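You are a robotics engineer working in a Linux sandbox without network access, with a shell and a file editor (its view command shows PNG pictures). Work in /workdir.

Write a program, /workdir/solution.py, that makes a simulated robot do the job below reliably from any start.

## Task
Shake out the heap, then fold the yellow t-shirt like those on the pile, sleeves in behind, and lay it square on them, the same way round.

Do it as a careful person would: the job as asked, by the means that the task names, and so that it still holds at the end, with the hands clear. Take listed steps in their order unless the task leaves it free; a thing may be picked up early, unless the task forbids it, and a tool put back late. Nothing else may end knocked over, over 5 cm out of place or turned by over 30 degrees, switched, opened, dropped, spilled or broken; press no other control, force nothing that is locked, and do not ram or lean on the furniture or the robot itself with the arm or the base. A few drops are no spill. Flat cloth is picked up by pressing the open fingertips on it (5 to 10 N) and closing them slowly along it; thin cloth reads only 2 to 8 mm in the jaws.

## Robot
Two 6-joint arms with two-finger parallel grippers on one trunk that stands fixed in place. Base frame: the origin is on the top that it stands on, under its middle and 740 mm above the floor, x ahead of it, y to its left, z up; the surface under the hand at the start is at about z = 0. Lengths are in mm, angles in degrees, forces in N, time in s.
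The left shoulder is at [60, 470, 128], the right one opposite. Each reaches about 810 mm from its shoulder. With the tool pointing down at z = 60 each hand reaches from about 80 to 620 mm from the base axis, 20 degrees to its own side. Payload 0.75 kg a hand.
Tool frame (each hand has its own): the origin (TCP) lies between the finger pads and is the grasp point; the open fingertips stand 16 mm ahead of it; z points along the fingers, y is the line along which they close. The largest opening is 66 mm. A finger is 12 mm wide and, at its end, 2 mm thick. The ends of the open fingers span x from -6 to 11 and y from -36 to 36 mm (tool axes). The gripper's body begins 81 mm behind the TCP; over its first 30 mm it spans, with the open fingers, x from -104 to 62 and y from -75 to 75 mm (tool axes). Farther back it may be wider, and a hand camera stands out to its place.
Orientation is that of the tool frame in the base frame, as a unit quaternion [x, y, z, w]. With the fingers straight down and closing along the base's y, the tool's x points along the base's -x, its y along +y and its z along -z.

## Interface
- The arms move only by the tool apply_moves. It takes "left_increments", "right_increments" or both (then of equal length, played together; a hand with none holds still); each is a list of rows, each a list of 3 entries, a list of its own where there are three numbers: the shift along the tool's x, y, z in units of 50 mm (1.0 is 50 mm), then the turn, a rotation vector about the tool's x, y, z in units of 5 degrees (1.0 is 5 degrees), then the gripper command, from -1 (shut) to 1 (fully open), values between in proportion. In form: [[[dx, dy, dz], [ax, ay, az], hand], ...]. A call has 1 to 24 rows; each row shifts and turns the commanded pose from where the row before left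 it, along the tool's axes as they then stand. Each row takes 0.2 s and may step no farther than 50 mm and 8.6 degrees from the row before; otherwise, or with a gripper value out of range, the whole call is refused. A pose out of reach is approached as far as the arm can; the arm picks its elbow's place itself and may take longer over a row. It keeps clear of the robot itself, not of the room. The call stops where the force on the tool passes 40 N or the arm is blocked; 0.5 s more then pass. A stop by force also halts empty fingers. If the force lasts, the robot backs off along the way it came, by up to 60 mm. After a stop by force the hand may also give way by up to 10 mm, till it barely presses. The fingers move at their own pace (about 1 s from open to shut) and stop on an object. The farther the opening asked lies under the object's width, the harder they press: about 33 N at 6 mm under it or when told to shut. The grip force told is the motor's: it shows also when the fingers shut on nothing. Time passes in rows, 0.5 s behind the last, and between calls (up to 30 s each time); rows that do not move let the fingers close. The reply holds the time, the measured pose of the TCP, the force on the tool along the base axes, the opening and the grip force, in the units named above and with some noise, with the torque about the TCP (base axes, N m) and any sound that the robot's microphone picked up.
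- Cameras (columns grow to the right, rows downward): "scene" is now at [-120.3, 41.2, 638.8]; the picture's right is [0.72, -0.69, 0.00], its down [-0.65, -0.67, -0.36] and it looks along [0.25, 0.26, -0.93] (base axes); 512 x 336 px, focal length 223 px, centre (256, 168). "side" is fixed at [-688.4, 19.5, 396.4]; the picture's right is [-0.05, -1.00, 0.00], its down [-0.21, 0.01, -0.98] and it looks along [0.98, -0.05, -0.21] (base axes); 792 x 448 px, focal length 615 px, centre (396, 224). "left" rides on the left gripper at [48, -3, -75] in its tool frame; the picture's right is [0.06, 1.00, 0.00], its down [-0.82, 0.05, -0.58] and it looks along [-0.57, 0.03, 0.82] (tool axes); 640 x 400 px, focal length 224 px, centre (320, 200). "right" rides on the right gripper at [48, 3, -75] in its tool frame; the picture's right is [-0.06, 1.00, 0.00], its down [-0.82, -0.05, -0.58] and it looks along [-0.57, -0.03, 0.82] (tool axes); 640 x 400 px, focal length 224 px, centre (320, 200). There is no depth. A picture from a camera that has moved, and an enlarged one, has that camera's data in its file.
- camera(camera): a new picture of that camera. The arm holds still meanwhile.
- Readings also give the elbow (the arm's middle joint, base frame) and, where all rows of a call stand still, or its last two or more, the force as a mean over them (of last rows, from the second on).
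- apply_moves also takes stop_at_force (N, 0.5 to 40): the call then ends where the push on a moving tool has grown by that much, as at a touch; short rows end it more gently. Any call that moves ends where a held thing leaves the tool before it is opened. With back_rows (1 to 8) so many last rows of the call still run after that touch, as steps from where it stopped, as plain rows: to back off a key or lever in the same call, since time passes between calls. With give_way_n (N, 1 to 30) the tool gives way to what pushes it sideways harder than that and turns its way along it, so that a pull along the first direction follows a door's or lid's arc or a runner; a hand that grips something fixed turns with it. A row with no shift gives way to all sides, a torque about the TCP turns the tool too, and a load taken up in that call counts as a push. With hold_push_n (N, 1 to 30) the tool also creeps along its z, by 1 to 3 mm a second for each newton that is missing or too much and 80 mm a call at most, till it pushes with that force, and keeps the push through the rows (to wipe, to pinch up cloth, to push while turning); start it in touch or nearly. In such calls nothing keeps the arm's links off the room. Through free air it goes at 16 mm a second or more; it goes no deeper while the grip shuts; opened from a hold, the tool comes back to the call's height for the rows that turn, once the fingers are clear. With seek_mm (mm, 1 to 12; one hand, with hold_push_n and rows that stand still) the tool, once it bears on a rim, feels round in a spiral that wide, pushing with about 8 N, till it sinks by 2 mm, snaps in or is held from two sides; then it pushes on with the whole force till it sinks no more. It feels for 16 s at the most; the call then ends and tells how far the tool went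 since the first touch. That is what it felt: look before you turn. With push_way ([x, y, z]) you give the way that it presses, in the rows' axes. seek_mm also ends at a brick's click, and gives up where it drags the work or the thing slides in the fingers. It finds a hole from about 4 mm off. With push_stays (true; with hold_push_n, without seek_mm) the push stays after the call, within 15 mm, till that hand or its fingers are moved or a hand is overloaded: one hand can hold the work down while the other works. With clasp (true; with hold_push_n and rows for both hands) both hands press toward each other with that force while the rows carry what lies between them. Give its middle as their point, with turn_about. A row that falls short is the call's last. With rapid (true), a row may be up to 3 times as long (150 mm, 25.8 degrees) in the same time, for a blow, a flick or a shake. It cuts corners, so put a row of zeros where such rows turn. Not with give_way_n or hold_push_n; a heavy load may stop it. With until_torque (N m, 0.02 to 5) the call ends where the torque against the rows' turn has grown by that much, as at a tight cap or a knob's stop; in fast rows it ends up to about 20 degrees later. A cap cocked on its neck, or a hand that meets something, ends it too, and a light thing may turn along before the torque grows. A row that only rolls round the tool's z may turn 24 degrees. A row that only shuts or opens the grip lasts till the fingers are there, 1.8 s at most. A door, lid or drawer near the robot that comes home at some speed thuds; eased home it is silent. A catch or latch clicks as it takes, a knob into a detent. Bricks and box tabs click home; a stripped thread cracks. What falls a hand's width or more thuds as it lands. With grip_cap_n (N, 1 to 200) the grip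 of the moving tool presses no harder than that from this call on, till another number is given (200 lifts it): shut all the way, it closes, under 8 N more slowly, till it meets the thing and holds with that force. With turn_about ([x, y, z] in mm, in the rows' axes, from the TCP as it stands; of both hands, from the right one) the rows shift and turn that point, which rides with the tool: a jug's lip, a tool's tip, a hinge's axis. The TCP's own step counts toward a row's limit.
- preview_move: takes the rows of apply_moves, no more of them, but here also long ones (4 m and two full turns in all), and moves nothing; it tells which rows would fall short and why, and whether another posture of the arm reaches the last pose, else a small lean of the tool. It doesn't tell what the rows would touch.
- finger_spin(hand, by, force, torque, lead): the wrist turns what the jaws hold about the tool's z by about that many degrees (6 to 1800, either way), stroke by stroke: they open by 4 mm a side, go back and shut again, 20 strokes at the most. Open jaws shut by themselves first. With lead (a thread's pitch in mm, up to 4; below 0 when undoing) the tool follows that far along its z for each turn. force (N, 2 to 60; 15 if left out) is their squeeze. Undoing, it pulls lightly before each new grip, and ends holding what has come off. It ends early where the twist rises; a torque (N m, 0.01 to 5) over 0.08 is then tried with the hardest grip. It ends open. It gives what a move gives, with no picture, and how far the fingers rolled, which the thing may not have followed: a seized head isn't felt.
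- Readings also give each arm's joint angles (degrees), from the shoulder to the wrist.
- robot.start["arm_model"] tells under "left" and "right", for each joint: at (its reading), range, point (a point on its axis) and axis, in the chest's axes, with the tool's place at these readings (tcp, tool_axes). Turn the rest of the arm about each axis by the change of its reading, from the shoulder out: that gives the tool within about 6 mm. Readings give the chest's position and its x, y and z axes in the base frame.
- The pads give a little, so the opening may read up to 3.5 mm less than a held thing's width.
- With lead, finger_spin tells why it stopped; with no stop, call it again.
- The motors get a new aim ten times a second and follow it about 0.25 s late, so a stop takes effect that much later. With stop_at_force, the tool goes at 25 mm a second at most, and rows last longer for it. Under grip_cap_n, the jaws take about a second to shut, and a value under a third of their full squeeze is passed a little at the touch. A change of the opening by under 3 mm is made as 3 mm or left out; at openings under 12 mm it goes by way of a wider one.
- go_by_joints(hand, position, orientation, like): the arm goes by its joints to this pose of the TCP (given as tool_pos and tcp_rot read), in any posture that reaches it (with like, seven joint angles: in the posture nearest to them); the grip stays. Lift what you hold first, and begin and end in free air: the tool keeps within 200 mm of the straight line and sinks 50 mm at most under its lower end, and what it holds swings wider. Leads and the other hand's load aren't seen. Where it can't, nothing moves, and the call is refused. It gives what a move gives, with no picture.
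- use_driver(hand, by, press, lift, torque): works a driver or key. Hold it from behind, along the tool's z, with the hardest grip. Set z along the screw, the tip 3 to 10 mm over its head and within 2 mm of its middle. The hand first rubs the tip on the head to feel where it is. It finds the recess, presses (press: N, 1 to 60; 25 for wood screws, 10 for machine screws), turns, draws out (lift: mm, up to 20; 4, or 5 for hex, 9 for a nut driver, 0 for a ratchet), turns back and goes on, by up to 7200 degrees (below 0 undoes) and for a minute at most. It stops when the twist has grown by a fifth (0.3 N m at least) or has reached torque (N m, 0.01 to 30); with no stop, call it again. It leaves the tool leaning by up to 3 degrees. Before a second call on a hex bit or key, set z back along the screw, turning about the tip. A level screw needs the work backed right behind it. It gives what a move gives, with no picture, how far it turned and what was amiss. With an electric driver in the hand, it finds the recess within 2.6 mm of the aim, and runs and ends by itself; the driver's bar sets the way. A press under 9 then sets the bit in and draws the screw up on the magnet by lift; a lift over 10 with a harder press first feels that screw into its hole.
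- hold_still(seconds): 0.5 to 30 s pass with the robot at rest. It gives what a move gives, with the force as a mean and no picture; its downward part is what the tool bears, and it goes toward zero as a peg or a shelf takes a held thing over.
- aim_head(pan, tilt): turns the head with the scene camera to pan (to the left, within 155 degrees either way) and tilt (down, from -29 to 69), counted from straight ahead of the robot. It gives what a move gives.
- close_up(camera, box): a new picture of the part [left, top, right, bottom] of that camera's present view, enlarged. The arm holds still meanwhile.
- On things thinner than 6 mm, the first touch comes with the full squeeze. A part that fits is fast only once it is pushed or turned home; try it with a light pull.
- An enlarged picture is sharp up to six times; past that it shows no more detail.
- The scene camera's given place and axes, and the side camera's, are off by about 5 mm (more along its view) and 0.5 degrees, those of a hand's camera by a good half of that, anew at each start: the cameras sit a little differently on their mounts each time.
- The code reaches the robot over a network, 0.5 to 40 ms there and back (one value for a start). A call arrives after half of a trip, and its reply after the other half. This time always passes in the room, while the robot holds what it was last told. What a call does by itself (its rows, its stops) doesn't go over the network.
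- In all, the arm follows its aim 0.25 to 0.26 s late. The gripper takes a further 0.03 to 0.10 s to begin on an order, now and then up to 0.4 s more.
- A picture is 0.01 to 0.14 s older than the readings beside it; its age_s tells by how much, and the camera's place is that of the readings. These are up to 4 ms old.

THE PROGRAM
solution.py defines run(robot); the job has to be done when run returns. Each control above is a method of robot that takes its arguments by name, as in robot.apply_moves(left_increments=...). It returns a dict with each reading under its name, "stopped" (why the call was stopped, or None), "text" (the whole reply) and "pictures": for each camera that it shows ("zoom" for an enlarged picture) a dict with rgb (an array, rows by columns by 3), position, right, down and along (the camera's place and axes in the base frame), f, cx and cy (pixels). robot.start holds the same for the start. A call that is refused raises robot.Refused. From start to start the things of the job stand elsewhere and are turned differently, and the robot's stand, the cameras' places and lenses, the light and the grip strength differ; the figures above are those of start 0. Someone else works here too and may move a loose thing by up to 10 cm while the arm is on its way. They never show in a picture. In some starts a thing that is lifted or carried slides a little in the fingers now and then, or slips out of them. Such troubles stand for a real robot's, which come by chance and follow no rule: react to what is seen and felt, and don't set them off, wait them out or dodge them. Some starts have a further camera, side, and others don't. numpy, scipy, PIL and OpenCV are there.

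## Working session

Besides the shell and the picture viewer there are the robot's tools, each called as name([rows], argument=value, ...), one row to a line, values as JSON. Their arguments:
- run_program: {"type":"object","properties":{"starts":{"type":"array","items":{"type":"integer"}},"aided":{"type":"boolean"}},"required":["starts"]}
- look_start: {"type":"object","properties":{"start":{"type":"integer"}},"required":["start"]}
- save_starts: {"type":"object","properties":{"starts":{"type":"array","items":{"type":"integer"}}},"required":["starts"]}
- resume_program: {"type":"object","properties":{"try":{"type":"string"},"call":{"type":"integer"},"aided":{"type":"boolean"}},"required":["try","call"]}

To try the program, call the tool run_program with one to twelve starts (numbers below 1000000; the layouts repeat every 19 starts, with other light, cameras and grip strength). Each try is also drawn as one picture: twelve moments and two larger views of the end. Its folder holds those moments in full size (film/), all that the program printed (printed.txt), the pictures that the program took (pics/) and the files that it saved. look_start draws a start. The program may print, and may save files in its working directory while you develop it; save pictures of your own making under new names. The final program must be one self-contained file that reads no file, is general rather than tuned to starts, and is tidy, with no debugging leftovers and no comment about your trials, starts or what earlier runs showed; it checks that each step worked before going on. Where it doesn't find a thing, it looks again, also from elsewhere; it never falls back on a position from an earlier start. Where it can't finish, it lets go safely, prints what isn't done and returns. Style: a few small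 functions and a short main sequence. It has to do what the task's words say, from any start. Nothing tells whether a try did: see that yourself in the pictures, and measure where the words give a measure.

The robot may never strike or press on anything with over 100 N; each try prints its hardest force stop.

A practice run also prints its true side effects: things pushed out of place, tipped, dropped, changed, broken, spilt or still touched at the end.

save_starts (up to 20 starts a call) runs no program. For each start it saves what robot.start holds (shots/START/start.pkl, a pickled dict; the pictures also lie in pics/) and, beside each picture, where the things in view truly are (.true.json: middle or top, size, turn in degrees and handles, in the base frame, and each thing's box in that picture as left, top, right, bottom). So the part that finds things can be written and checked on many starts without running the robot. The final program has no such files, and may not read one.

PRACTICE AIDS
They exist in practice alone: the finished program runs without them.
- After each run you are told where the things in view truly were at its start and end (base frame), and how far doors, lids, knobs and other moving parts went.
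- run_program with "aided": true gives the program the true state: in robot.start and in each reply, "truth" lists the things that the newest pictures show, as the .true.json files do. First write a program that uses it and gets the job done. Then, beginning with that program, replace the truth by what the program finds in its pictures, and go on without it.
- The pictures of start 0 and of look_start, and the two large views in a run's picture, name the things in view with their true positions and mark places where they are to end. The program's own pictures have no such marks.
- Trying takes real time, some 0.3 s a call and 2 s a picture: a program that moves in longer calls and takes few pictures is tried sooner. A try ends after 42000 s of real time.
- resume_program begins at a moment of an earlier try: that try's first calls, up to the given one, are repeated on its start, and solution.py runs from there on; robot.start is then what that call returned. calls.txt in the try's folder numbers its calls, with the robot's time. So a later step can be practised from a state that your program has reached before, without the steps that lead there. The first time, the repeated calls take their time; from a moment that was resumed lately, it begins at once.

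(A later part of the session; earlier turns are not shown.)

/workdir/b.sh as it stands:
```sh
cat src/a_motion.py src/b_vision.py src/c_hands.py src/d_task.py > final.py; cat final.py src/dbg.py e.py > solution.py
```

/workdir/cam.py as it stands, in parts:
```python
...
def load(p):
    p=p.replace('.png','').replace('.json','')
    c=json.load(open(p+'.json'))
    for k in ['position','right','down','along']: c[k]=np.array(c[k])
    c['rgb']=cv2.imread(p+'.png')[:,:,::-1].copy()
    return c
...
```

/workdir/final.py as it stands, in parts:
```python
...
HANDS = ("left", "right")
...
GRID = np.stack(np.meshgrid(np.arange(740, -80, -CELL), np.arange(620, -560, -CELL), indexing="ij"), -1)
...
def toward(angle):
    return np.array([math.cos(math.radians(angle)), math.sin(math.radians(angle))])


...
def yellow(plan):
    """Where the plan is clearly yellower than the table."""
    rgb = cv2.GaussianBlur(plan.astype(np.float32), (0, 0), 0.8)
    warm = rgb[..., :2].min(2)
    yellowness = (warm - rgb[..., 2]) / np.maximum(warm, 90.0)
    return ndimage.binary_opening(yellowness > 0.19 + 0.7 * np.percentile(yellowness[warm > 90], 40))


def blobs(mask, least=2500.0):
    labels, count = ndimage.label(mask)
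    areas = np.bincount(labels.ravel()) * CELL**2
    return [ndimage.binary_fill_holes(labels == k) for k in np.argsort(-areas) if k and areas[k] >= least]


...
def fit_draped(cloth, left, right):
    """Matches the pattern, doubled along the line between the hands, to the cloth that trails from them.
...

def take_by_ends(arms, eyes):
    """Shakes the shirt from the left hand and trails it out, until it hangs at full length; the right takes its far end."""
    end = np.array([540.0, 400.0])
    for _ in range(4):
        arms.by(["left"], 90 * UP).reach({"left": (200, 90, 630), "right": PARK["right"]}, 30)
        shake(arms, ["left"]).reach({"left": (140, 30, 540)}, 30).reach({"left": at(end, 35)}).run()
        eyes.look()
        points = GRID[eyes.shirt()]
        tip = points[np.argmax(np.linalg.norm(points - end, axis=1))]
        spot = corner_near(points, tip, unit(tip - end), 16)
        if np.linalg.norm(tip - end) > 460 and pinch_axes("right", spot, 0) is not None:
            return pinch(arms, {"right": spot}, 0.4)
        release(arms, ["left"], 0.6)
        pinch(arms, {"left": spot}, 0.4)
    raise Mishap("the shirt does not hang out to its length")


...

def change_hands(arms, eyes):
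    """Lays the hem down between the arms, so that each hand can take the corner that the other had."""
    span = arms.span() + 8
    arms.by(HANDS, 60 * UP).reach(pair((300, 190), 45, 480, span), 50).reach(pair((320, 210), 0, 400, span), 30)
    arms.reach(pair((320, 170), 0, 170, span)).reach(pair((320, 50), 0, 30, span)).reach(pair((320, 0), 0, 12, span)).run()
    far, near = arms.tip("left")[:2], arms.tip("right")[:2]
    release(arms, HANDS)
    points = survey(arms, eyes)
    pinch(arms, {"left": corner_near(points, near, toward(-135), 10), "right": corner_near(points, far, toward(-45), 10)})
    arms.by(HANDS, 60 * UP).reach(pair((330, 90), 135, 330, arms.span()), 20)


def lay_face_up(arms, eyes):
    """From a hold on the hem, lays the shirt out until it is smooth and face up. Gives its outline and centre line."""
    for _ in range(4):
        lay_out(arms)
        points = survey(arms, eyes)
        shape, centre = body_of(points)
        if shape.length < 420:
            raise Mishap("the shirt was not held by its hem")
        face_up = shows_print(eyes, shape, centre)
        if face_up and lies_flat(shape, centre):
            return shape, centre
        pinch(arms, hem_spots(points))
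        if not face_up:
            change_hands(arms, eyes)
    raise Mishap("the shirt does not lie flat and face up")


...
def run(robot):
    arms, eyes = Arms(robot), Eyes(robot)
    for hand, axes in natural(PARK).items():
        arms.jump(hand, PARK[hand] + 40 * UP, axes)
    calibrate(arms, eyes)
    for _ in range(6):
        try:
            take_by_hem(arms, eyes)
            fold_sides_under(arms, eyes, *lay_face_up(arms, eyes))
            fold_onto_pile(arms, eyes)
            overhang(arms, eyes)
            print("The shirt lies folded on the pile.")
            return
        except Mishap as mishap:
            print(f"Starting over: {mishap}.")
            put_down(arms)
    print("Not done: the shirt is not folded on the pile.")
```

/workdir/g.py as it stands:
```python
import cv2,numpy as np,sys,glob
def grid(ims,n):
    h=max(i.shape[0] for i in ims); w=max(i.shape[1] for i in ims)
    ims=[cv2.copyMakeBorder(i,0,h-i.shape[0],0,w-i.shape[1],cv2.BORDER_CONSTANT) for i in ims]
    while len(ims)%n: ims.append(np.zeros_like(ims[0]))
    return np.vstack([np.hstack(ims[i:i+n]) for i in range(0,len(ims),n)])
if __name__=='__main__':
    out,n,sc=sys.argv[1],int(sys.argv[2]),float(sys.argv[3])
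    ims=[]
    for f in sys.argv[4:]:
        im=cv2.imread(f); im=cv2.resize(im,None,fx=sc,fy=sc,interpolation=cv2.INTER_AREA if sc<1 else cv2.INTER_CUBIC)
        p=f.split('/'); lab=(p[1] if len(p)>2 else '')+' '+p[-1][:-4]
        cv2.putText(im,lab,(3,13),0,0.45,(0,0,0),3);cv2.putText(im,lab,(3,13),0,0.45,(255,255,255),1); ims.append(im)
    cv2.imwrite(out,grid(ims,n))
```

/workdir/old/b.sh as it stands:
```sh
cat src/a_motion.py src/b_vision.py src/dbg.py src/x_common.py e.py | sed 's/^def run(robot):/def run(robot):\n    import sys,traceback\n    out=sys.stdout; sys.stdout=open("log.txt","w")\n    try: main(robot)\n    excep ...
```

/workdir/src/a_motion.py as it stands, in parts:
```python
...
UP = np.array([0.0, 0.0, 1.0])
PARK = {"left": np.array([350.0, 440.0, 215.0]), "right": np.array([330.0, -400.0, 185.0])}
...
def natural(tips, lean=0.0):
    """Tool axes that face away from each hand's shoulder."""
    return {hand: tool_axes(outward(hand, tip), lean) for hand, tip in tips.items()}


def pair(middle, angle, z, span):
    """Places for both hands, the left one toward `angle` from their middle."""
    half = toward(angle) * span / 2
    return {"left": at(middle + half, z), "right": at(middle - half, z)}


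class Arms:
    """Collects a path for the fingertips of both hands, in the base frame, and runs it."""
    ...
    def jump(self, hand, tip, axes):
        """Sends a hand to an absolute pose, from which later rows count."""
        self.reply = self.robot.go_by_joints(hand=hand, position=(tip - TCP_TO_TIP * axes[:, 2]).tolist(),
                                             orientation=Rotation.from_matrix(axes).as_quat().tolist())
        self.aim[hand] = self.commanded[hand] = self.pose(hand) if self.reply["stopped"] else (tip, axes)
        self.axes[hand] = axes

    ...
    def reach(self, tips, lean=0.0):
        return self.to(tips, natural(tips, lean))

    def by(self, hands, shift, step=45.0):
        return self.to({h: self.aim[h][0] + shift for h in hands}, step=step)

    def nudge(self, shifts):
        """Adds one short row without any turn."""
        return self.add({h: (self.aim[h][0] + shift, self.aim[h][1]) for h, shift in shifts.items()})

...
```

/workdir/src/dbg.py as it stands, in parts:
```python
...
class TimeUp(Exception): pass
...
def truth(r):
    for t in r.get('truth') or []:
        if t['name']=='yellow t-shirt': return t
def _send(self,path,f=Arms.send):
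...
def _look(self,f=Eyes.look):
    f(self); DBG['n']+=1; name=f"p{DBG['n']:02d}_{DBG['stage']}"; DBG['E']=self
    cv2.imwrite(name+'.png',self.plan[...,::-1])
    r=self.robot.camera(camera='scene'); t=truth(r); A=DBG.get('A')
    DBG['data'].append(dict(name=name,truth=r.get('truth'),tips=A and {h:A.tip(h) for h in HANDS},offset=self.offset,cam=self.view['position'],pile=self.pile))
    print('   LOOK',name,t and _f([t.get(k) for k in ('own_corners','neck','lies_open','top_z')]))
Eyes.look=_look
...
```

```bash
cd /workdir && for s in 0 1 2 3 4 5 7 8 9 11 17 18; do echo "== $s: $(grep -E '^>|Starting|Not done' runs/019_start$s/log.txt | grep -vE 'next_hold|put_down|calibrate' | sed 's/^> //; s/ t= /@/; s/\.[0-9]$//; s/Starting over:/!!/; s/take_by_ends/ends/; s/lay_face_up/LAY/; s/change_hands/swap/' | cut -c1-70 | tr '\n' ' ')"; done; grep -h real= runs/019_start0/log.txt | tail -1 | cut -c1-60
```

```text
== 0: pick_up@8 ends@18 drape@50 drape@65 drape@81 LAY@98 fold_sides_under@113 !! the sides did not fold to the pile's width. pick_up@161 ends@169 drape@184 LAY@199 !! the place to pinch is out of reach. pick_up@217 ends@223 
== 1: pick_up@8 ends@19 drape@51 drape@67 !! the fingers did not catch the cloth. pick_up@99 !! the place to pinch is out of reach. pick_up@103 !! the place to pinch is out of reach. pick_up@107 !! the place to pinch is out of reach. pick_up@110 !! the place to pinch is out of reach. pick_up@114 !! the place to pinch is out of reach. Not done: the shirt is not folded on the pile. 
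== 2: pick_up@7 ends@17 drape@50 drape@65 drape@82 !! the fingers did not catch the cloth. pick_up@114 !! the fingers did not catch the cloth. pick_up@135 !! the fingers did not catch the cloth. pick_up@156 !! the fingers did not catch the cloth. pick_up@179 !! the fingers did not catch the cloth. pick_up@200 !! the fingers did not catch the cloth. Not done: the shirt is not folded on the pile. 
== 3: pick_up@7 ends@17 drape@49 drape@66 drape@82 LAY@99 !! stopped in row 1 (left hand): the force on the tool passed its limi pick_up@176 !! stopped in row 8 (left hand): the force on the tool passed its limi pick_up@189 !! the fingers did not catch the cloth. pick_up@208 !! the fingers did not catch the cloth. pick_up@228 
== 4: pick_up@7 ends@17 drape@49 ends@68 drape@84 drape@99 LAY@115 fold_sides_under@130 !! the sides did not fold to the pile's width. pick_up@178 ends@186 drape@200 drape@215 
== 5: pick_up@7 ends@17 drape@49 LAY@65 fold_sides_under@82 !! the sides did not fold to the pile's width. pick_up@131 ends@137 drape@152 drape@167 !! stopped in row 5 (left hand): the force on the tool passed its limi pick_up@186 ends@196 drape@214 LAY@230 
== 7: pick_up@7 ends@17 drape@50 LAY@66 fold_sides_under@83 !! the sides did not fold to the pile's width. pick_up@131 ends@139 drape@154 LAY@170 swap@192 
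== 8: pick_up@8 ends@18 drape@50 LAY@70 fold_sides_under@86 !! the sides did not fold to the pile's width. pick_up@135 ends@143 drape@162 drape@178 LAY@194 !! stopped in row 4 (left hand): the force on the tool passed its limi pick_up@219 ends@227 
== 9: pick_up@8 ends@18 drape@51 drape@66 LAY@84 fold_sides_under@100 !! the sides did not fold to the pile's width. pick_up@148 ends@157 drape@175 drape@191 LAY@207 swap@228 
== 11: pick_up@7 ends@18 drape@51 drape@67 !! the fingers did not catch the cloth. pick_up@98 !! the place to pinch is out of reach. pick_up@102 !! the place to pinch is out of reach. pick_up@106 !! the place to pinch is out of reach. pick_up@110 !! the place to pinch is out of reach. pick_up@114 !! the place to pinch is out of reach. Not done: the shirt is not folded on the pile. 
== 17: pick_up@8 ends@17 drape@51 drape@67 drape@83 LAY@99 fold_sides_under@115 !! the sides did not fold to the pile's width. pick_up@161 ends@167 drape@182 LAY@198 fold_sides_under@215 
== 18: pick_up@7 ends@17 drape@50 drape@66 drape@82 LAY@99 fold_sides_under@115 !! the sides did not fold to the pile's width. pick_up@162 ends@171 drape@185 ends@202 drape@216 
      take_by_ends t=233.2 real=4996 | l (536,397,30) e(-4,-
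```

```bash
cd /workdir && sed 's/real=[0-9]* //; s/^ *//' runs/019_start1/log.txt | cut -c1-200 | head -48
```

```text
> calibrate t= 0
LOOK p01_calibrate [[[6 216 3] [91 233 20] [95 111 1.00] [25 289 1.00]] [171 164 3] 0.17 132]
calibrate t=7.9 | l (451,202,7) e(1,1,6) ln=25 F(-2,7,21) w=0.0 g=24 | r (451,17,-3) e(0,-3,-3) ln=24 F(3,3,3) w=0.0 g=26
calibrate t=8.6 | l (451,202,7) e(1,1,6) ln=25 F(-2,6,21) w=0.0 g=25 | r (451,17,-5) e(0,-2,2) ln=25 F(5,1,15) w=0.0 g=26
= fingertip_in (459,208,0.00)
= fingertip_in (466,15,0.00)
> pick_up t= 8.6
pick_up t=12.2 | l (349,439,202) e(0,-1,-12) ln=2 F(0,0,-5) w=0.0 g=25 | r (332,-398,179) e(1,2,-6) ln=1 F(9,2,1) w=0.0 g=26
LOOK p02_pick_up [[[6 216 3] [91 233 20] [95 111 1.00] [25 289 1.00]] [171 164 3] 0.17 132]
= as_pile [(92,-202) 17]
pick_up t=17.9 | l (60,204,68) e(0,0,3) ln=0 F(1,-1,5) w=65.9 g=0 | r (330,-399,178) e(0,0,-6) ln=1 F(7,1,0) w=0.0 g=26
pick_up t=19.4 | l (60,204,63) e(0,0,1) ln=0 F(0,0,5) w=6.2 g=18 | r (330,-399,178) e(0,0,-6) ln=1 F(5,1,0) w=0.0 g=26
> take_by_ends t= 19.4
take_by_ends t=25.0 | l (161,50,569) e(0,0,0) ln=63 F(0,-1,7) w=5.1 g=33 | r (330,-400,180) e(0,0,-4) ln=29 F(6,3,4) w=0.0 g=26
take_by_ends t=29.1 | l (534,396,31) e(-6,-3,-4) ln=1 F(-13,1,0) w=4.8 g=33 | r (330,-401,180) e(0,0,-5) ln=29 F(5,3,2) w=0.0 g=26
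LOOK p03_take_by_ends [[[434 266 2] [447 352 4] [345 281 2] [356 197 5]] [298 290 26] 0.21 64]
pinch [ {l:[(360,209) (0.39,0.92)]} 0.40] 
take_by_ends t=35.0 | l (362,209,3) e(1,0,1) ln=0 F(1,0,8) w=46.6 g=0 | r (329,-401,179) e(0,0,-5) ln=29 F(4,1,1) w=0.0 g=26
take_by_ends t=36.8 | l (362,208,1.40) e(1,-1,4) ln=0 F(0,-1,18) w=4.3 g=10 | r (329,-401,179) e(0,0,-5) ln=29 F(3,1,1) w=0.0 g=25
take_by_ends t=42.2 | l (164,39,496) e(0,-12,-14) ln=52 F(1,-11,12) w=4.0 g=10 | r (329,-401,179) e(-1,0,-5) ln=29 F(2,0,0) w=0.0 g=26
take_by_ends t=45.9 | l (536,398,29) e(-4,-2,-6) ln=1 F(-13,2,-1) w=3.8 g=8 | r (329,-401,179) e(-1,0,-5) ln=29 F(2,0,0) w=0.0 g=26
LOOK p04_take_by_ends [[[204 206 11] [236 123 2] [166 44 11] [547 394 34]] [410 161 2] 0.41 42]
pinch [ {r:[(154,64) (0.65,0.76)]} 0.40] 
take_by_ends t=49.9 | l (538,399,28) e(-2,-1,-6) ln=1 F(-5,0,1) w=3.8 g=9 | r (155,62,0.80) e(0,-1,0) ln=1 F(2,8,14) w=46.6 g=0
take_by_ends t=51.6 | l (538,399,28) e(-2,-1,-7) ln=1 F(-7,0,0) w=3.8 g=10 | r (155,62,-0.70) e(0,-2,-2) ln=1 F(0,0,5) w=1.9 g=33
> drape t= 51.6
drape t=57.1 | l (292,365,317) e(-3,0,2) ln=19 F(0,0,3) w=4.2 g=9 | r (231,-147,317) e(-1,0,1) ln=14 F(2,3,5) w=1.9 g=33
drape t=60.1 | l (594,400,23) e(-6,0,-6) ln=19 F(-11,2,1) w=3.8 g=10 | r (596,-117,27) e(-3,2,-3) ln=17 F(4,3,4) w=1.9 g=33
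> next_hold t= 60.1
LOOK p05_next_hold [[[227 292 3] [247 -41 11] [599 -124 44] [601 390 36]] [511 141 2] 0.76 52]
= fit_draped [0.75 [[(538,455) (-0.07,0.99) False] [(406,225) (-0.99,0.06) False] [(256,236) (-0.76,0.65) True] [(583,-85) (-0.75,-0.66) False]]]
= next_hold [{l:[(232,287) (0.79,-0.61)]} False]
pinch [ {l:[(232,287) (0.79,-0.61)]}] 
t=65.3 | l (235,287,3) e(2,0,1) ln=0 F(1,0,5) w=39.8 g=0 | r (596,-118,23) e(-3,1,-6) ln=17 F(0,0,3) w=1.9 g=33
t=66.0 | l (234,286,1.10) e(2,0,4) ln=0 F(0,2,22) w=39.7 g=0 | r (596,-118,23) e(-3,1,-7) ln=17 F(0,1,2) w=1.9 g=34
t=67.7 | l (235,288,1.20) e(2,1,1) ln=0 F(2,3,15) w=2.9 g=33 | r (597,-118,22) e(-3,1,-7) ln=17 F(-1,0,2) w=1.9 g=33
> drape t= 67.7
!! no posture left (198,362,440)
!! no posture left (198,362,440)
drape t=73.0 | l (209,370,438) e(11,7,-2) ln=14 F(-3,2,-12) w=2.6 g=33 | r (120,-171,434) e(18,11,-6) ln=17 F(3,10,12) w=1.8 g=33
drape t=77.2 | l (655,366,70) e(55,-50,39) ln=28 F(-12,2,0) w=2.6 g=33 | r (613,-150,27) e(12,-13,-2) ln=14 F(-19,-11,-1) w=1.8 g=33
> next_hold t= 77.2
LOOK p06_next_hold [[[641 361 72] [428 191 22] [615 -155 43] [335 274 1.00]] [402 -4 5] 0.62 88]
= fit_draped [0.90 [[(393,160) (-0.99,-0.03) False] [(633,414) (-0.03,0.99) False] [(598,-132) (-0.69,-0.73) False] [(375,272) (-0.56,0.83) True]]]
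= next_hold [{l:[(344,278) (0.64,-0.77)]} False]
pinch [ {l:[(344,278) (0.64,-0.77)]}] 
t=82.2 | l (417,210,48) e(73,-68,47) ln=14 F(2,0,4) w=39.7 g=0 | r (614,-150,27) e(14,-13,-3) ln=15 F(-11,-5,0) w=1.8 g=33
t=82.9 | l (417,209,43) e(73,-69,47) ln=14 F(2,0,4) w=39.7 g=0 | r (614,-150,27) e(14,-13,-3) ln=15 F(-10,-6,0) w=1.8 g=33
```

```bash
cd /workdir && cat > sh.py <<'EOF'
"""python3 sh.py run starts names scale ncols [crop]: plan pictures cropped to the work zone"""
import sys,cv2,numpy as np,os,glob
from g import grid
run,starts,names,sc,n=sys.argv[1],sys.argv[2].split(','),sys.argv[3].split(','),float(sys.argv[4]),int(sys.argv[5])
c=eval(sys.argv[6]) if len(sys.argv)>6 else (30,370,60,410)
if starts==['all']: starts=sorted([d.split('start')[-1] for d in glob.glob(f'runs/{run}_start*')],key=int)
ims=[]
for s in starts:
    for f in sorted(set(sum([glob.glob(f'runs/{run}_start{s}/{nm}.png') for nm in names],[]))):
        im=cv2.resize(cv2.imread(f)[c[0]:c[1],c[2]:c[3]],None,fx=sc,fy=sc,interpolation=cv2.INTER_AREA)
        cv2.putText(im,f'{s} {os.path.basename(f)[:9]}',(3,im.shape[0]-5),0,0.45,(160,0,160),1); ims.append(im)
cv2.imwrite('v/a.png',grid(ims,n)); print(len(ims))
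EOF
python3 sh.py 019 0,4,5,7,8,9,17,18 '*lay_face*,*fold_sides*' 0.62 10 '(30,350,110,390)'; grep -A400 '> fold_sides' runs/019_start5/log.txt | head -24 | sed 's/real=[0-9]* //; s/^ *//; s/fold_sides_under//' | cut -c1-170; grep -n . runs/019_start1/calls.txt | sed -n '48,56p' | cut -c1-300
```

```text
47
>  t= 82.8
pinch [ {l:[(550,4) (-1.00,0.06)] r:[(105,36) (1.00,-0.06)]}] 
 t=87.2 | l (552,5,6) e(2,0,4) ln=40 F(-1,0,9) w=39.1 g=0 | r (105,35,6) e(0,-1,4) ln=0 F(1,4,16) w=40.3 g=2
 t=88.9 | l (551,0.87,5) e(1,-3,7) ln=41 F(2,-6,9) w=3.4 g=6 | r (105,36,6) e(0,0,2) ln=0 F(1,1,9) w=3.4 g=25
 t=93.7 | l (615,274,183) e(2,-3,-21) ln=38 F(12,-5,1) w=3.4 g=6 | r (164,230,200) e(1,-2,-13) ln=49 F(-2,-14,-3) w=3.4 g=25
 t=97.3 | l (619,20,8) e(3,5,-1) ln=45 F(0,1,5) w=3.4 g=6 | r (159,14,8) e(-2,0,-9) ln=1 F(2,14,5) w=3.4 g=25
LOOK p07_ [[[133 182 2] [156 58 2] [539 177 7] [475 61 1.00]] [624 119 2] 0.51 32]
 t=102.8 | l (599,318,184) e(3,-3,-21) ln=38 F(11,-5,1) w=3.4 g=6 | r (162,185,201) e(0,-2,-11) ln=37 F(-2,-14,-4) w=3.4 g=25
 t=106.6 | l (619,21,9) e(3,6,-1) ln=45 F(-15,18,6) w=3.4 g=6 | r (158,15,8) e(-3,0,-10) ln=1 F(3,15,4) w=3.4 g=25
LOOK p08_ [[[133 149 2] [155 62 2] [540 181 8] [494 59 1.00]] [622 120 2] 0.50 29]
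 t=112.2 | l (564,364,186) e(5,-2,-18) ln=38 F(12,-3,0) w=3.4 g=6 | r (163,148,203) e(1,-1,-10) ln=29 F(-4,-21,-8) w=3.0 g=25
 t=116.3 | l (619,22,9) e(4,6,-1) ln=45 F(-14,17,7) w=3.4 g=6 | r (159,15,8) e(-2,0,-9) ln=1 F(2,14,4) w=3.0 g=25
LOOK p09_ [[[134 119 2] [159 47 1.00] [538 182 6] [518 89 1.00]] [617 121 2] 0.51 27]
 t=122.0 | l (536,410,190) e(3,-2,-15) ln=38 F(9,-2,0) w=3.4 g=6 | r (161,149,202) e(0,-1,-10) ln=29 F(-3,-20,-7) w=3.0 g=24
 t=126.4 | l (619,20,8) e(4,5,-1) ln=45 F(-14,16,6) w=3.4 g=6 | r (159,16,8) e(-2,1,-9) ln=1 F(2,15,3) w=3.0 g=24
LOOK p10_ [[[141 111 2] [162 43 2] [537 178 5] [525 140 1.00]] [615 120 2] 0.52 30]
Starting over: the sides did not fold to the pile's width.
> put_down t= 126.4
put_down t=131.1 | l (356,437,206) e(5,-2,-8) ln=1 F(8,-1,4) w=66.1 g=0 | r (324,-399,176) e(-5,1,-9) ln=2 F(-1,0,-6) w=66.1 g=0
> pick_up t= 131.1
pick_up t=131.8 | l (355,438,206) e(4,-2,-8) ln=1 F(9,-3,2) w=66.1 g=0 | r (325,-400,176) e(-5,0,-8) ln=2 F(-1,0,-5) w=66.1 g=0
LOOK p11_pick_up [[[141 111 2] [163 63 2] [536 179 6] [525 140 1.00]] [614 124 2] 0.52 30]
= as_pile [(180,-246) 7]
pinch [ {l:[(142,152) (0.89,-0.46)]} 0.50] 
48:48 60.1 s close_up
49:49 60.1 s close_up
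50:50 60.2 s close_up
51:51 60.5 s camera
52:52 65.3 s apply_moves
53:53 66.0 s apply_moves
54:54 67.7 s apply_moves
55:55 73.0 s apply_moves
56:56 77.2 s apply_moves
```

View /workdir/v/a.png

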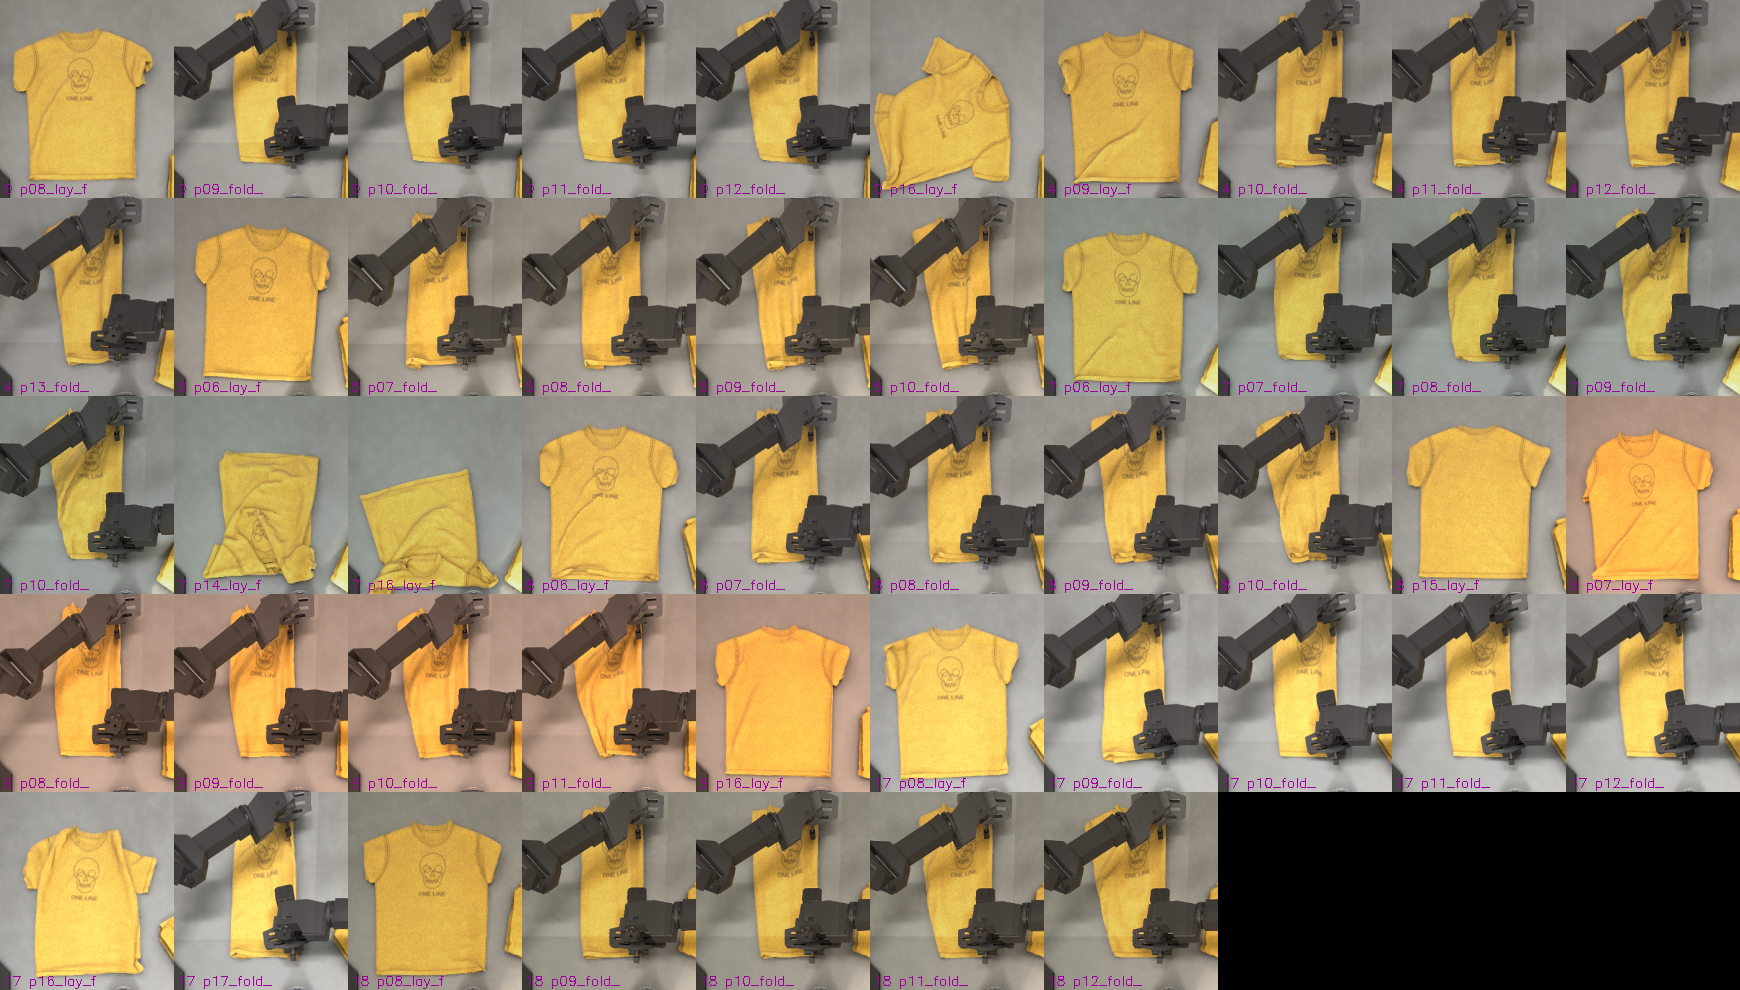

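```bash
cd /workdir && cat > fitcheck.py <<'EOF'
import sys,glob,pickle,time
from final import *
from g import grid
def cases(runs):
    for run in runs:
      for d in sorted(glob.glob(f'runs/{run}_start*'),key=lambda d:int(d.split('start')[-1])):
        for o in pickle.load(open(d+'/data.pkl','rb')):
            if 'next_hold' in o['name']:
                t=[t for t in o['truth'] or [] if t['name']=='yellow t-shirt']
                yield d.split('start')[-1]+'/'+o['name'][1:3],cv2.imread(f"{d}/{o['name']}.png")[...,::-1].copy(),o,t and t[0]
def mask(pl,o):
    c,a=o['pile']; G=GRID-c-(c-o['cam'][:2])*.05
    return blobs(yellow(pl)&~((abs(G@toward(a))<140)&(abs(G@toward(a+90))<128)))[0]
if __name__=='__main__':
    ims=[]
    for name,pl,o,t in cases(sys.argv[1].split(',')):
        m=mask(pl,o); tm=time.time()
        ov,C=fit_draped(m,*[o['tips'][h][:2]+(10,0) for h in HANDS]); tm=time.time()-tm
        im=pl[...,::-1].copy(); px=lambda q:tuple(np.int32((GRID[0,0]-q[:2])[::-1]/2))
        for i,c in enumerate(C): cv2.circle(im,px(c.place),8,(0,0,255) if i<2 else (0,160,0),-1 if c.free else 2)
        for i,c in enumerate(t['own_corners'] if t else []): cv2.drawMarker(im,px(np.array(c)),(0,0,180) if i<2 else (255,80,0),0,12,2)
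        im=im[30:330,70:410].copy(); cv2.putText(im,f"{name} {ov:.2f} D{np.linalg.norm(o['tips']['left']-o['tips']['right']):.0f}",(3,290),0,.7,(160,0,160),2); ims.append(cv2.resize(im,None,fx=.68,fy=.68,interpolation=cv2.INTER_AREA))
    cv2.imwrite('v/a.png',grid(ims,8)); print(tm)
EOF
python3 fitcheck.py 019
```

```text
0.1423039436340332
```

View /workdir/v/a.png

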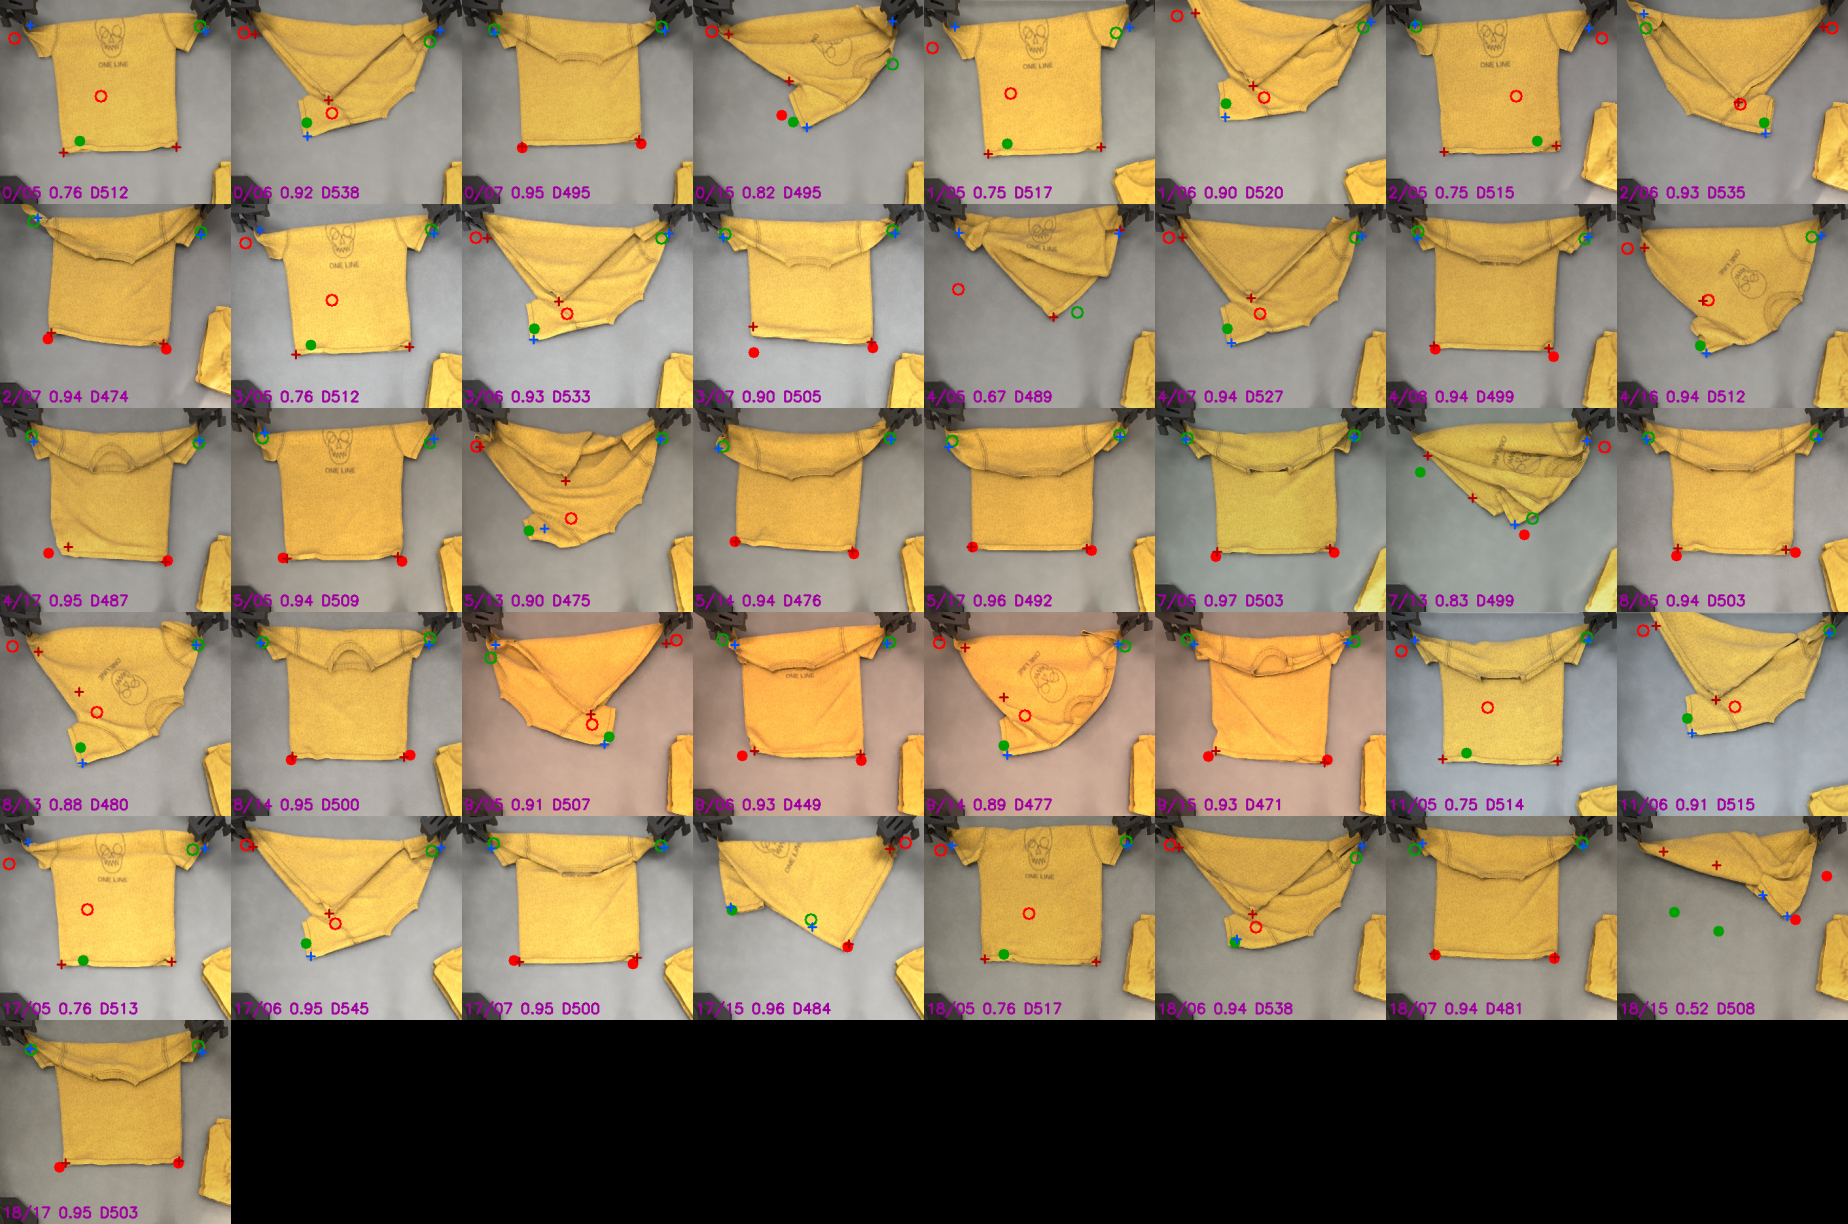

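```bash
cd /workdir && cat > desync.py <<'EOF'
import re,sys,glob,numpy as np
for d in sorted(glob.glob(f'runs/{sys.argv[1]}_start*')):
    L=open(d+'/log.txt').read().split('\n'); bad=False; n=0
    for i,l in enumerate(L):
        E=[np.array(x.split(','),float) for x in re.findall(r' e\(([^)]*)\)',l)]
        if not E: continue
        b=max(np.linalg.norm(e*[1,1,.6]) for e in E)>24
        if (b and not bad and n<2) or 'force on' in l:
            print('==',d); n+=1
            for k in [k for k in L[max(0,i-5):i+1] if 'LOOK' not in k and ' = ' not in k][-3:]: print(re.sub(r'real=\d+ | g=\d+','',k.strip())[:215])
        bad=b
EOF
python3 desync.py 019; grep -h 'no posture' runs/019*/log.txt | sort | uniq -c | sort -rn | head -30 | tr '\n' ' ' | sed 's/!! no posture//g; s/  */ /g'; grep -h STOP runs/019*/log.txt | sed 's/ t=.*STOP//' | cut -c1-90 | sed 's/row [0-9]*//' | sort | uniq -c
```

```text
== runs/019_start1
!! no posture left (198,362,440)
drape t=73.0 | l (209,370,438) e(11,7,-2) ln=14 F(-3,2,-12) w=2.6 | r (120,-171,434) e(18,11,-6) ln=17 F(3,10,12) w=1.8
drape t=77.2 | l (655,366,70) e(55,-50,39) ln=28 F(-12,2,0) w=2.6 | r (613,-150,27) e(12,-13,-2) ln=14 F(-19,-11,-1) w=1.8
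== runs/019_start11
!! no posture left (198,360,440)
drape t=72.4 | l (209,365,436) e(11,5,-4) ln=13 F(-3,2,-12) w=2.2 | r (121,-170,434) e(18,10,-5) ln=17 F(4,8,9) w=1.8
drape t=76.6 | l (651,364,66) e(51,-50,36) ln=28 F(-12,2,0) w=2.2 | r (615,-148,25) e(14,-14,-4) ln=14 F(-18,-9,0) w=1.8
== runs/019_start2
!! no posture left (198,361,440)
drape t=70.5 | l (209,368,438) e(0,3,13) ln=14 F(-3,1,-12) w=4.2 | r (121,-170,432) e(3,9,7) ln=17 F(3,8,10) w=1.4
drape t=74.6 | l (624,402,65) e(23,-13,34) ln=24 F(-6,0,2) w=4.2 | r (596,-131,42) e(-3,4,11) ln=15 F(-16,-9,-1) w=1.4
== runs/019_start2
> drape t= 82.7
drape t=88.4 | l (272,344,371) e(3,-1,23) ln=27 F(0,-1,4) w=4.2 | r (202,-131,353) e(-1,6,6) ln=14 F(2,8,7) w=2.8
drape t=91.6 | l (623,371,67) e(23,-13,36) ln=23 F(-12,3,0) w=4.2 | r (599,-102,43) e(-1,2,12) ln=18 F(-14,-9,0) w=2.8
== runs/019_start3
lay_face_up t=167.8 | l (98,305,2) e(0,-2,1) ln=20 F(0,-2,6) w=39.1 | r (104,-18,2) e(1,0,1) ln=0 F(0,-5,17) w=38.9
lay_face_up t=169.6 | l (102,306,2) e(5,0,6) ln=20 F(8,1,38) w=4.3 | r (105,-19,2) e(2,0,-1) ln=1 F(2,2,12) w=4.1
lay_face_up t=170.3 | l (103,307,2) e(0,0,0) ln=20 F(0,0,7) w=3.5 | r (105,-19,2) e(0,0,0) ln=1 F(0,4,3) w=3.8 STOP stopped in row 1 (left hand): the force on the tool passed its limit a
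== runs/019_start3
> put_down t= 170.3
put_down t=175.0 | l (105,296,51) e(0,-2,-12) ln=41 F(-1,-6,-1) w=66.1 | r (106,-18,51) e(0,1,-14) ln=42 F(0,9,-2) w=66.1
put_down t=175.7 | l (105,296,52) e(-184,-108,-128) ln=41 F(-1,-6,-2) w=66.1 | r (106,-16,55) e(-167,289,-102) ln=45 F(0,9,-2) w=66.1
== runs/019_start3
pick_up t=177.6 | l (154,293,111) e(-195,-146,-104) ln=24 F(-1,6,-3) w=66.1 | r (192,-85,80) e(-138,314,-104) ln=23 F(0,0,-6) w=66.1
pinch [ {l:[(105,-10) (0.72,0.69)]} 0.50]
pick_up t=180.0 | l (48,218,12) e(0,0,0) ln=26 F(-1,-3,8) w=48.4 | r (192,-86,81) e(-137,313,-103) ln=23 F(0,1,0) w=66.1 STOP stopped in row 8 (left hand): the force on the tool passed its limit a
== runs/019_start5
pinch [ {l:[(292,344) (0.65,-0.76)] r:[(266,18) (0.80,0.61)]}]
t=181.3 | l (295,342,1.10) e(2,-2,0) ln=0 F(1,0,9) w=39.5 | r (266,17,4) e(0,0,2) ln=0 F(2,6,14) w=39.1
t=182.7 | l (285,334,0.61) e(0,0,0) ln=2 F(0,-1,5) w=1.5 | r (270,15,4) e(0,0,0) ln=1 F(-1,-1,3) w=2.3 STOP stopped in row 5 (left hand): the force on the tool passed its limit a
== runs/019_start8
pinch [ {l:[(105,306) (0.66,-0.76)] r:[(99,-27) (0.74,0.68)]}]
lay_face_up t=213.7 | l (106,306,1.37) e(1,0,0) ln=20 F(1,0,6) w=39.2 | r (100,-28,-0.50) e(1,-1,-1) ln=0 F(0,1,11) w=39.0
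lay_face_up t=214.9 | l (109,307,1.26) e(0,0,0) ln=20 F(0,0,1) w=1.8 | r (98,-26,-0.70) e(0,0,0) ln=1 F(-1,-2,-1) w=1.5 STOP stopped in row 4 (left hand): the force on the tool passed its limit a
 2 left (198,362,440) 2 left (198,361,440) 2 left (198,360,440)       1        stopped in  (left hand): the force on the tool passed its limit a
      2       lay_face_up stopped in  (left hand): the force on the tool passed its limit a
      1       pick_up stopped in  (left hand): the force on the tool passed its limit a
```

```bash
cd /workdir && cat > e.py <<'EOF'
def main(robot):
    A=Arms(robot)
    for h,ax in natural(PARK).items(): A.jump(h,PARK[h],ax)
    def tx(): print({k:v for k,v in A.reply.items() if not k.startswith(('left','right','chest')) and k not in('text','pictures','truth')}); print([l for l in A.reply['text'].split('\n') if not l.startswith(('left_','right_','chest','head'))])
    A.reach(pair((270,130),90,445,552)).run(); tx()
    A.reach(pair((150,90),80,440,552)).reach(pair((400,150),90,300,552)).run(); tx()
    A.by(HANDS,UP*5).run(); tx()
    for h,ax in natural(PARK).items(): A.jump(h,PARK[h],ax)
    for k in range(8): A.nudge({'left':np.array([20,-40.,0]),'right':np.array([5,0,0.])})
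    for k in range(8): A.nudge({'left':np.array([0,-30.,0]),'right':np.array([5,0,0.])})
    for k in range(8): A.nudge({'left':np.array([0,30.,0]),'right':np.array([5,0,0.])})
    A.run(); tx()
    raise TimeUp()
EOF
sh b.sh
cat > /tmp/m.py <<'EOF'
import re,glob,numpy as np
SH={'l':np.array([60,470]),'r':np.array([60,-470])}
out=[];fin=[]
for f in glob.glob('/workdir/runs/019_start*/log.txt'):
    prev=None; hands=''
    for l in open(f):
        if l.strip().startswith('pinch'): hands=re.findall(r'([lr]):',l.split('}')[0]); prev=None; continue
        m=re.findall(r'\| ([lr]) \(([^)]*)\) e\(([^)]*)\) ln=(\d+) F\(([^)]*)\) w=([\d.]+) g=(\d+)',l)
        if not m or not hands: continue
        cur={h:(np.array(p.split(','),float),np.array(e.split(','),float),float(F.split(',')[2]),float(w),int(ln)) for h,p,e,ln,F,w,g in m}
        for h in hands:
            p,e,F,w,ln=cur[h]; r=np.linalg.norm(p[:2]-SH[h])
            if np.linalg.norm(e)>20: continue
            if prev and prev[h][3]>20:
                d=(prev[h][0][2]-prev[h][1][2])-(p[2]-e[2])
                if w<20: fin.append((r,prev[h][2],d,F,w,p[2],h=='l'))
                elif d>2: out.append((r,prev[h][2],d,F,prev[h][0][2],p[2]))
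        prev=cur
        if all(cur[h][3]<20 for h in hands): hands=''
np.set_printoptions(precision=1,suppress=True,linewidth=200)
out=np.array(sorted(out)); fin=np.array(fin)
print('extra steps: r,F0,d,F1,z0,z1',len(out)); print(out[::3].T)
for a,b in ((100,200),(200,300),(300,400),(400,500),(500,600),(600,800)):
    k=(fin[:,0]>a)&(fin[:,0]<b); print(a,k.sum(),'F0',np.percentile(fin[k,1],[0,50,100]),'d',np.percentile(fin[k,2],[0,50,100]),'F1',np.percentile(fin[k,3],[0,50,100]),'z',np.percentile(fin[k,5],[0,50,100]),'miss',(fin[k,4]<.7).sum(),'k',np.polyfit(fin[k,2],fin[k,3]-fin[k,1],1))
EOF
python3 /tmp/m.py
```

```text
extra steps: r,F0,d,F1,z0,z1 43
[[170.  253.2 263.7 270.3 295.5 368.1 446.  466.6 491.5 505.5 519.1 521.1 557.5 571.3 656.9]
 [  4.    5.    4.    5.    4.    3.    3.    4.    3.    4.    3.    3.    3.    3.    3. ]
 [  4.    4.9   4.2   4.6   3.9   4.3   5.7   4.9   5.    4.6   6.    6.    5.    8.    9. ]
 [ 26.   22.   22.   24.   22.   22.   18.   12.   14.   17.    3.    2.   17.    3.    7. ]
 [  2.    3.    2.    2.    2.    1.2   2.    1.4  -2.    0.1  10.   20.   -3.   20.   11. ]
 [  2.    1.1   0.8   0.4   0.1   0.9   1.3   0.5  -2.   -0.5   4.   13.   -3.   12.    8. ]]
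100 6 F0 [ 6.  17.5 26. ] d [-2.3 -1.   5. ] F1 [ 1. 11. 38.] z [1.3 2.5 5. ] miss 0 k [ 6.4 -1.4]
200 20 F0 [ 5. 16. 27.] d [-3.1  0.2  8.9] F1 [ 5. 14. 31.] z [-0.7  0.4  2. ] miss 0 k [ 3.6 -3.5]
300 16 F0 [ 6. 12. 22.] d [-2.5  2.   6.6] F1 [ 9. 17. 23.] z [0.1 1.7 5. ] miss 0 k [1.8 1.2]
400 32 F0 [ 7. 13. 18.] d [-3.  0.  5.] F1 [-1.  12.5 17. ] z [-3.  2.  8.] miss 1 k [ 1.7 -2.4]
500 35 F0 [ 6. 15. 20.] d [-3.  -2.   6.5] F1 [ 3.  9. 14.] z [-5.  3.  9.] miss 1 k [ 1.6 -4.4]
600 16 F0 [ 6.   9.5 19. ] d [-3.   2.5  8.1] F1 [ 8. 10. 15.] z [-1.2  5.5 12. ] miss 2 k [ 1.1 -2.6]
```

run_program(starts=[1], aided=true)

```text
start 1: the program ran to its end; ended at 12 s after 8 calls; force stops 0; side effects: none; picture: runs/020_start1/film.png
truly, at the start (base frame, mm): yellow t-shirt middle [79.0, 212.0, 36.0], its own corners (two of the hem, then the upper outer ends) [[6.0, 216.0, 3.0], [91.0, 233.0, 20.0], [95.0, 111.0, 1.0], [25.0, 289.0, 1.0]], the middle of its top edge [171.0, 164.0, 3.0], 17% lying open; folded yellow t-shirt middle [97.0, -203.0, 31.0], turned -73.0 degrees; folded yellow t-shirt middle [106.0, -190.0, 10.0], turned -76.0 degrees
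truly, at the end (base frame, mm): yellow t-shirt middle [79.0, 212.0, 36.0], its own corners (two of the hem, then the upper outer ends) [[6.0, 216.0, 3.0], [91.0, 233.0, 20.0], [95.0, 111.0, 1.0], [25.0, 289.0, 1.0]], the middle of its top edge [171.0, 164.0, 3.0], 17% lying open; folded yellow t-shirt middle [97.0, -203.0, 31.0], turned -73.0 degrees; folded yellow t-shirt middle [106.0, -190.0, 10.0], turned -76.0 degrees
robot)
    ~~~~^^^^^^^
  File "solution.py", line 870, in main
    raise TimeUp()
<run_path>.TimeUp
```

```bash
cd /workdir && cut -c1-700 runs/020_start1/log.txt | head -30
```

```text
       t=4.5 real=6 | l (270,406,441) e(0,0,-4) ln=17 F(-2,3,-12) w=65.9 g=0 | r (271,-146,440) e(1,0,-5) ln=23 F(-6,-10,-16) w=65.9 g=0
{'stopped': None, 'time': 4.5, 'head pan, tilt': [24.1, 60.2]}
['time: 4.5', "left joints allow a turn about the tool's z of: [170.0, -170.0]", "right joints allow a turn about the tool's z of: [170.0, -170.0]"]
  !! no posture left (198,362,440)
  !! no posture left (198,362,440)
       t=6.1 real=8 | l (209,369,438) e(-191,-57,137) ln=14 F(-3,3,-11) w=65.9 g=0 | r (120,-171,433) e(-279,-44,133) ln=17 F(3,7,9) w=65.9 g=0
{'stopped': None, 'time': 6.1, 'head pan, tilt': [24.1, 60.2]}
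['time: 6.1', 'left hand out of reach, approached as far as the arm can: row 5 (row 5: joint 5 at its end (1 is at the shoulder); short by 7.0 mm and 7.0 degrees)', "left joints allow a turn about the tool's z of: [170.0, -170.0]", "right joints allow a turn about the tool's z of: [170.0, -170.0]"]
       t=6.8 real=9 | l (209,369,438) e(-190,-57,133) ln=14 F(-2,2,-12) w=65.9 g=0 | r (118,-173,437) e(-281,-47,131) ln=16 F(0,-2,-10) w=65.9 g=0
{'stopped': None, 'time': 6.8, 'head pan, tilt': [24.1, 60.2]}
['time: 6.8', 'left hand out of reach, approached as far as the arm can: row 1 (row 1: joint 5 at its end (1 is at the shoulder); short by 4.0 mm and 0.0 degrees)', "left joints allow a turn about the tool's z of: [170.0, -170.0]", "right joints allow a turn about the tool's z of: [170.0, -170.0]"]
       t=12.2 real=18 | l (488,167,208) e(-22,47,-6) ln=1 F(-6,4,-1) w=65.9 g=0 | r (361,-401,180) e(-89,-1,-5) ln=1 F(-8,0,-3) w=65.9 g=0
{'stopped': None, 'time': 12.2, 'head pan, tilt': [24.1, 60.2]}
['time: 12.2', 'left hand out of reach, approached as far as the arm can: row 7 (row 7: the arm is stretched; short by 6.0 mm and 0.0 degrees)', "left joints allow a turn about the tool's z of: [200.0, -140.0]", "right joints allow a turn about the tool's z of: [170.0, -170.0]"]
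Traceback (most recent call last):
  File "solution.py", line 853, in run
    main(robot)
    ~~~~^^^^^^^
  File "solution.py", line 870, in main
    raise TimeUp()
<run_path>.TimeUp
```

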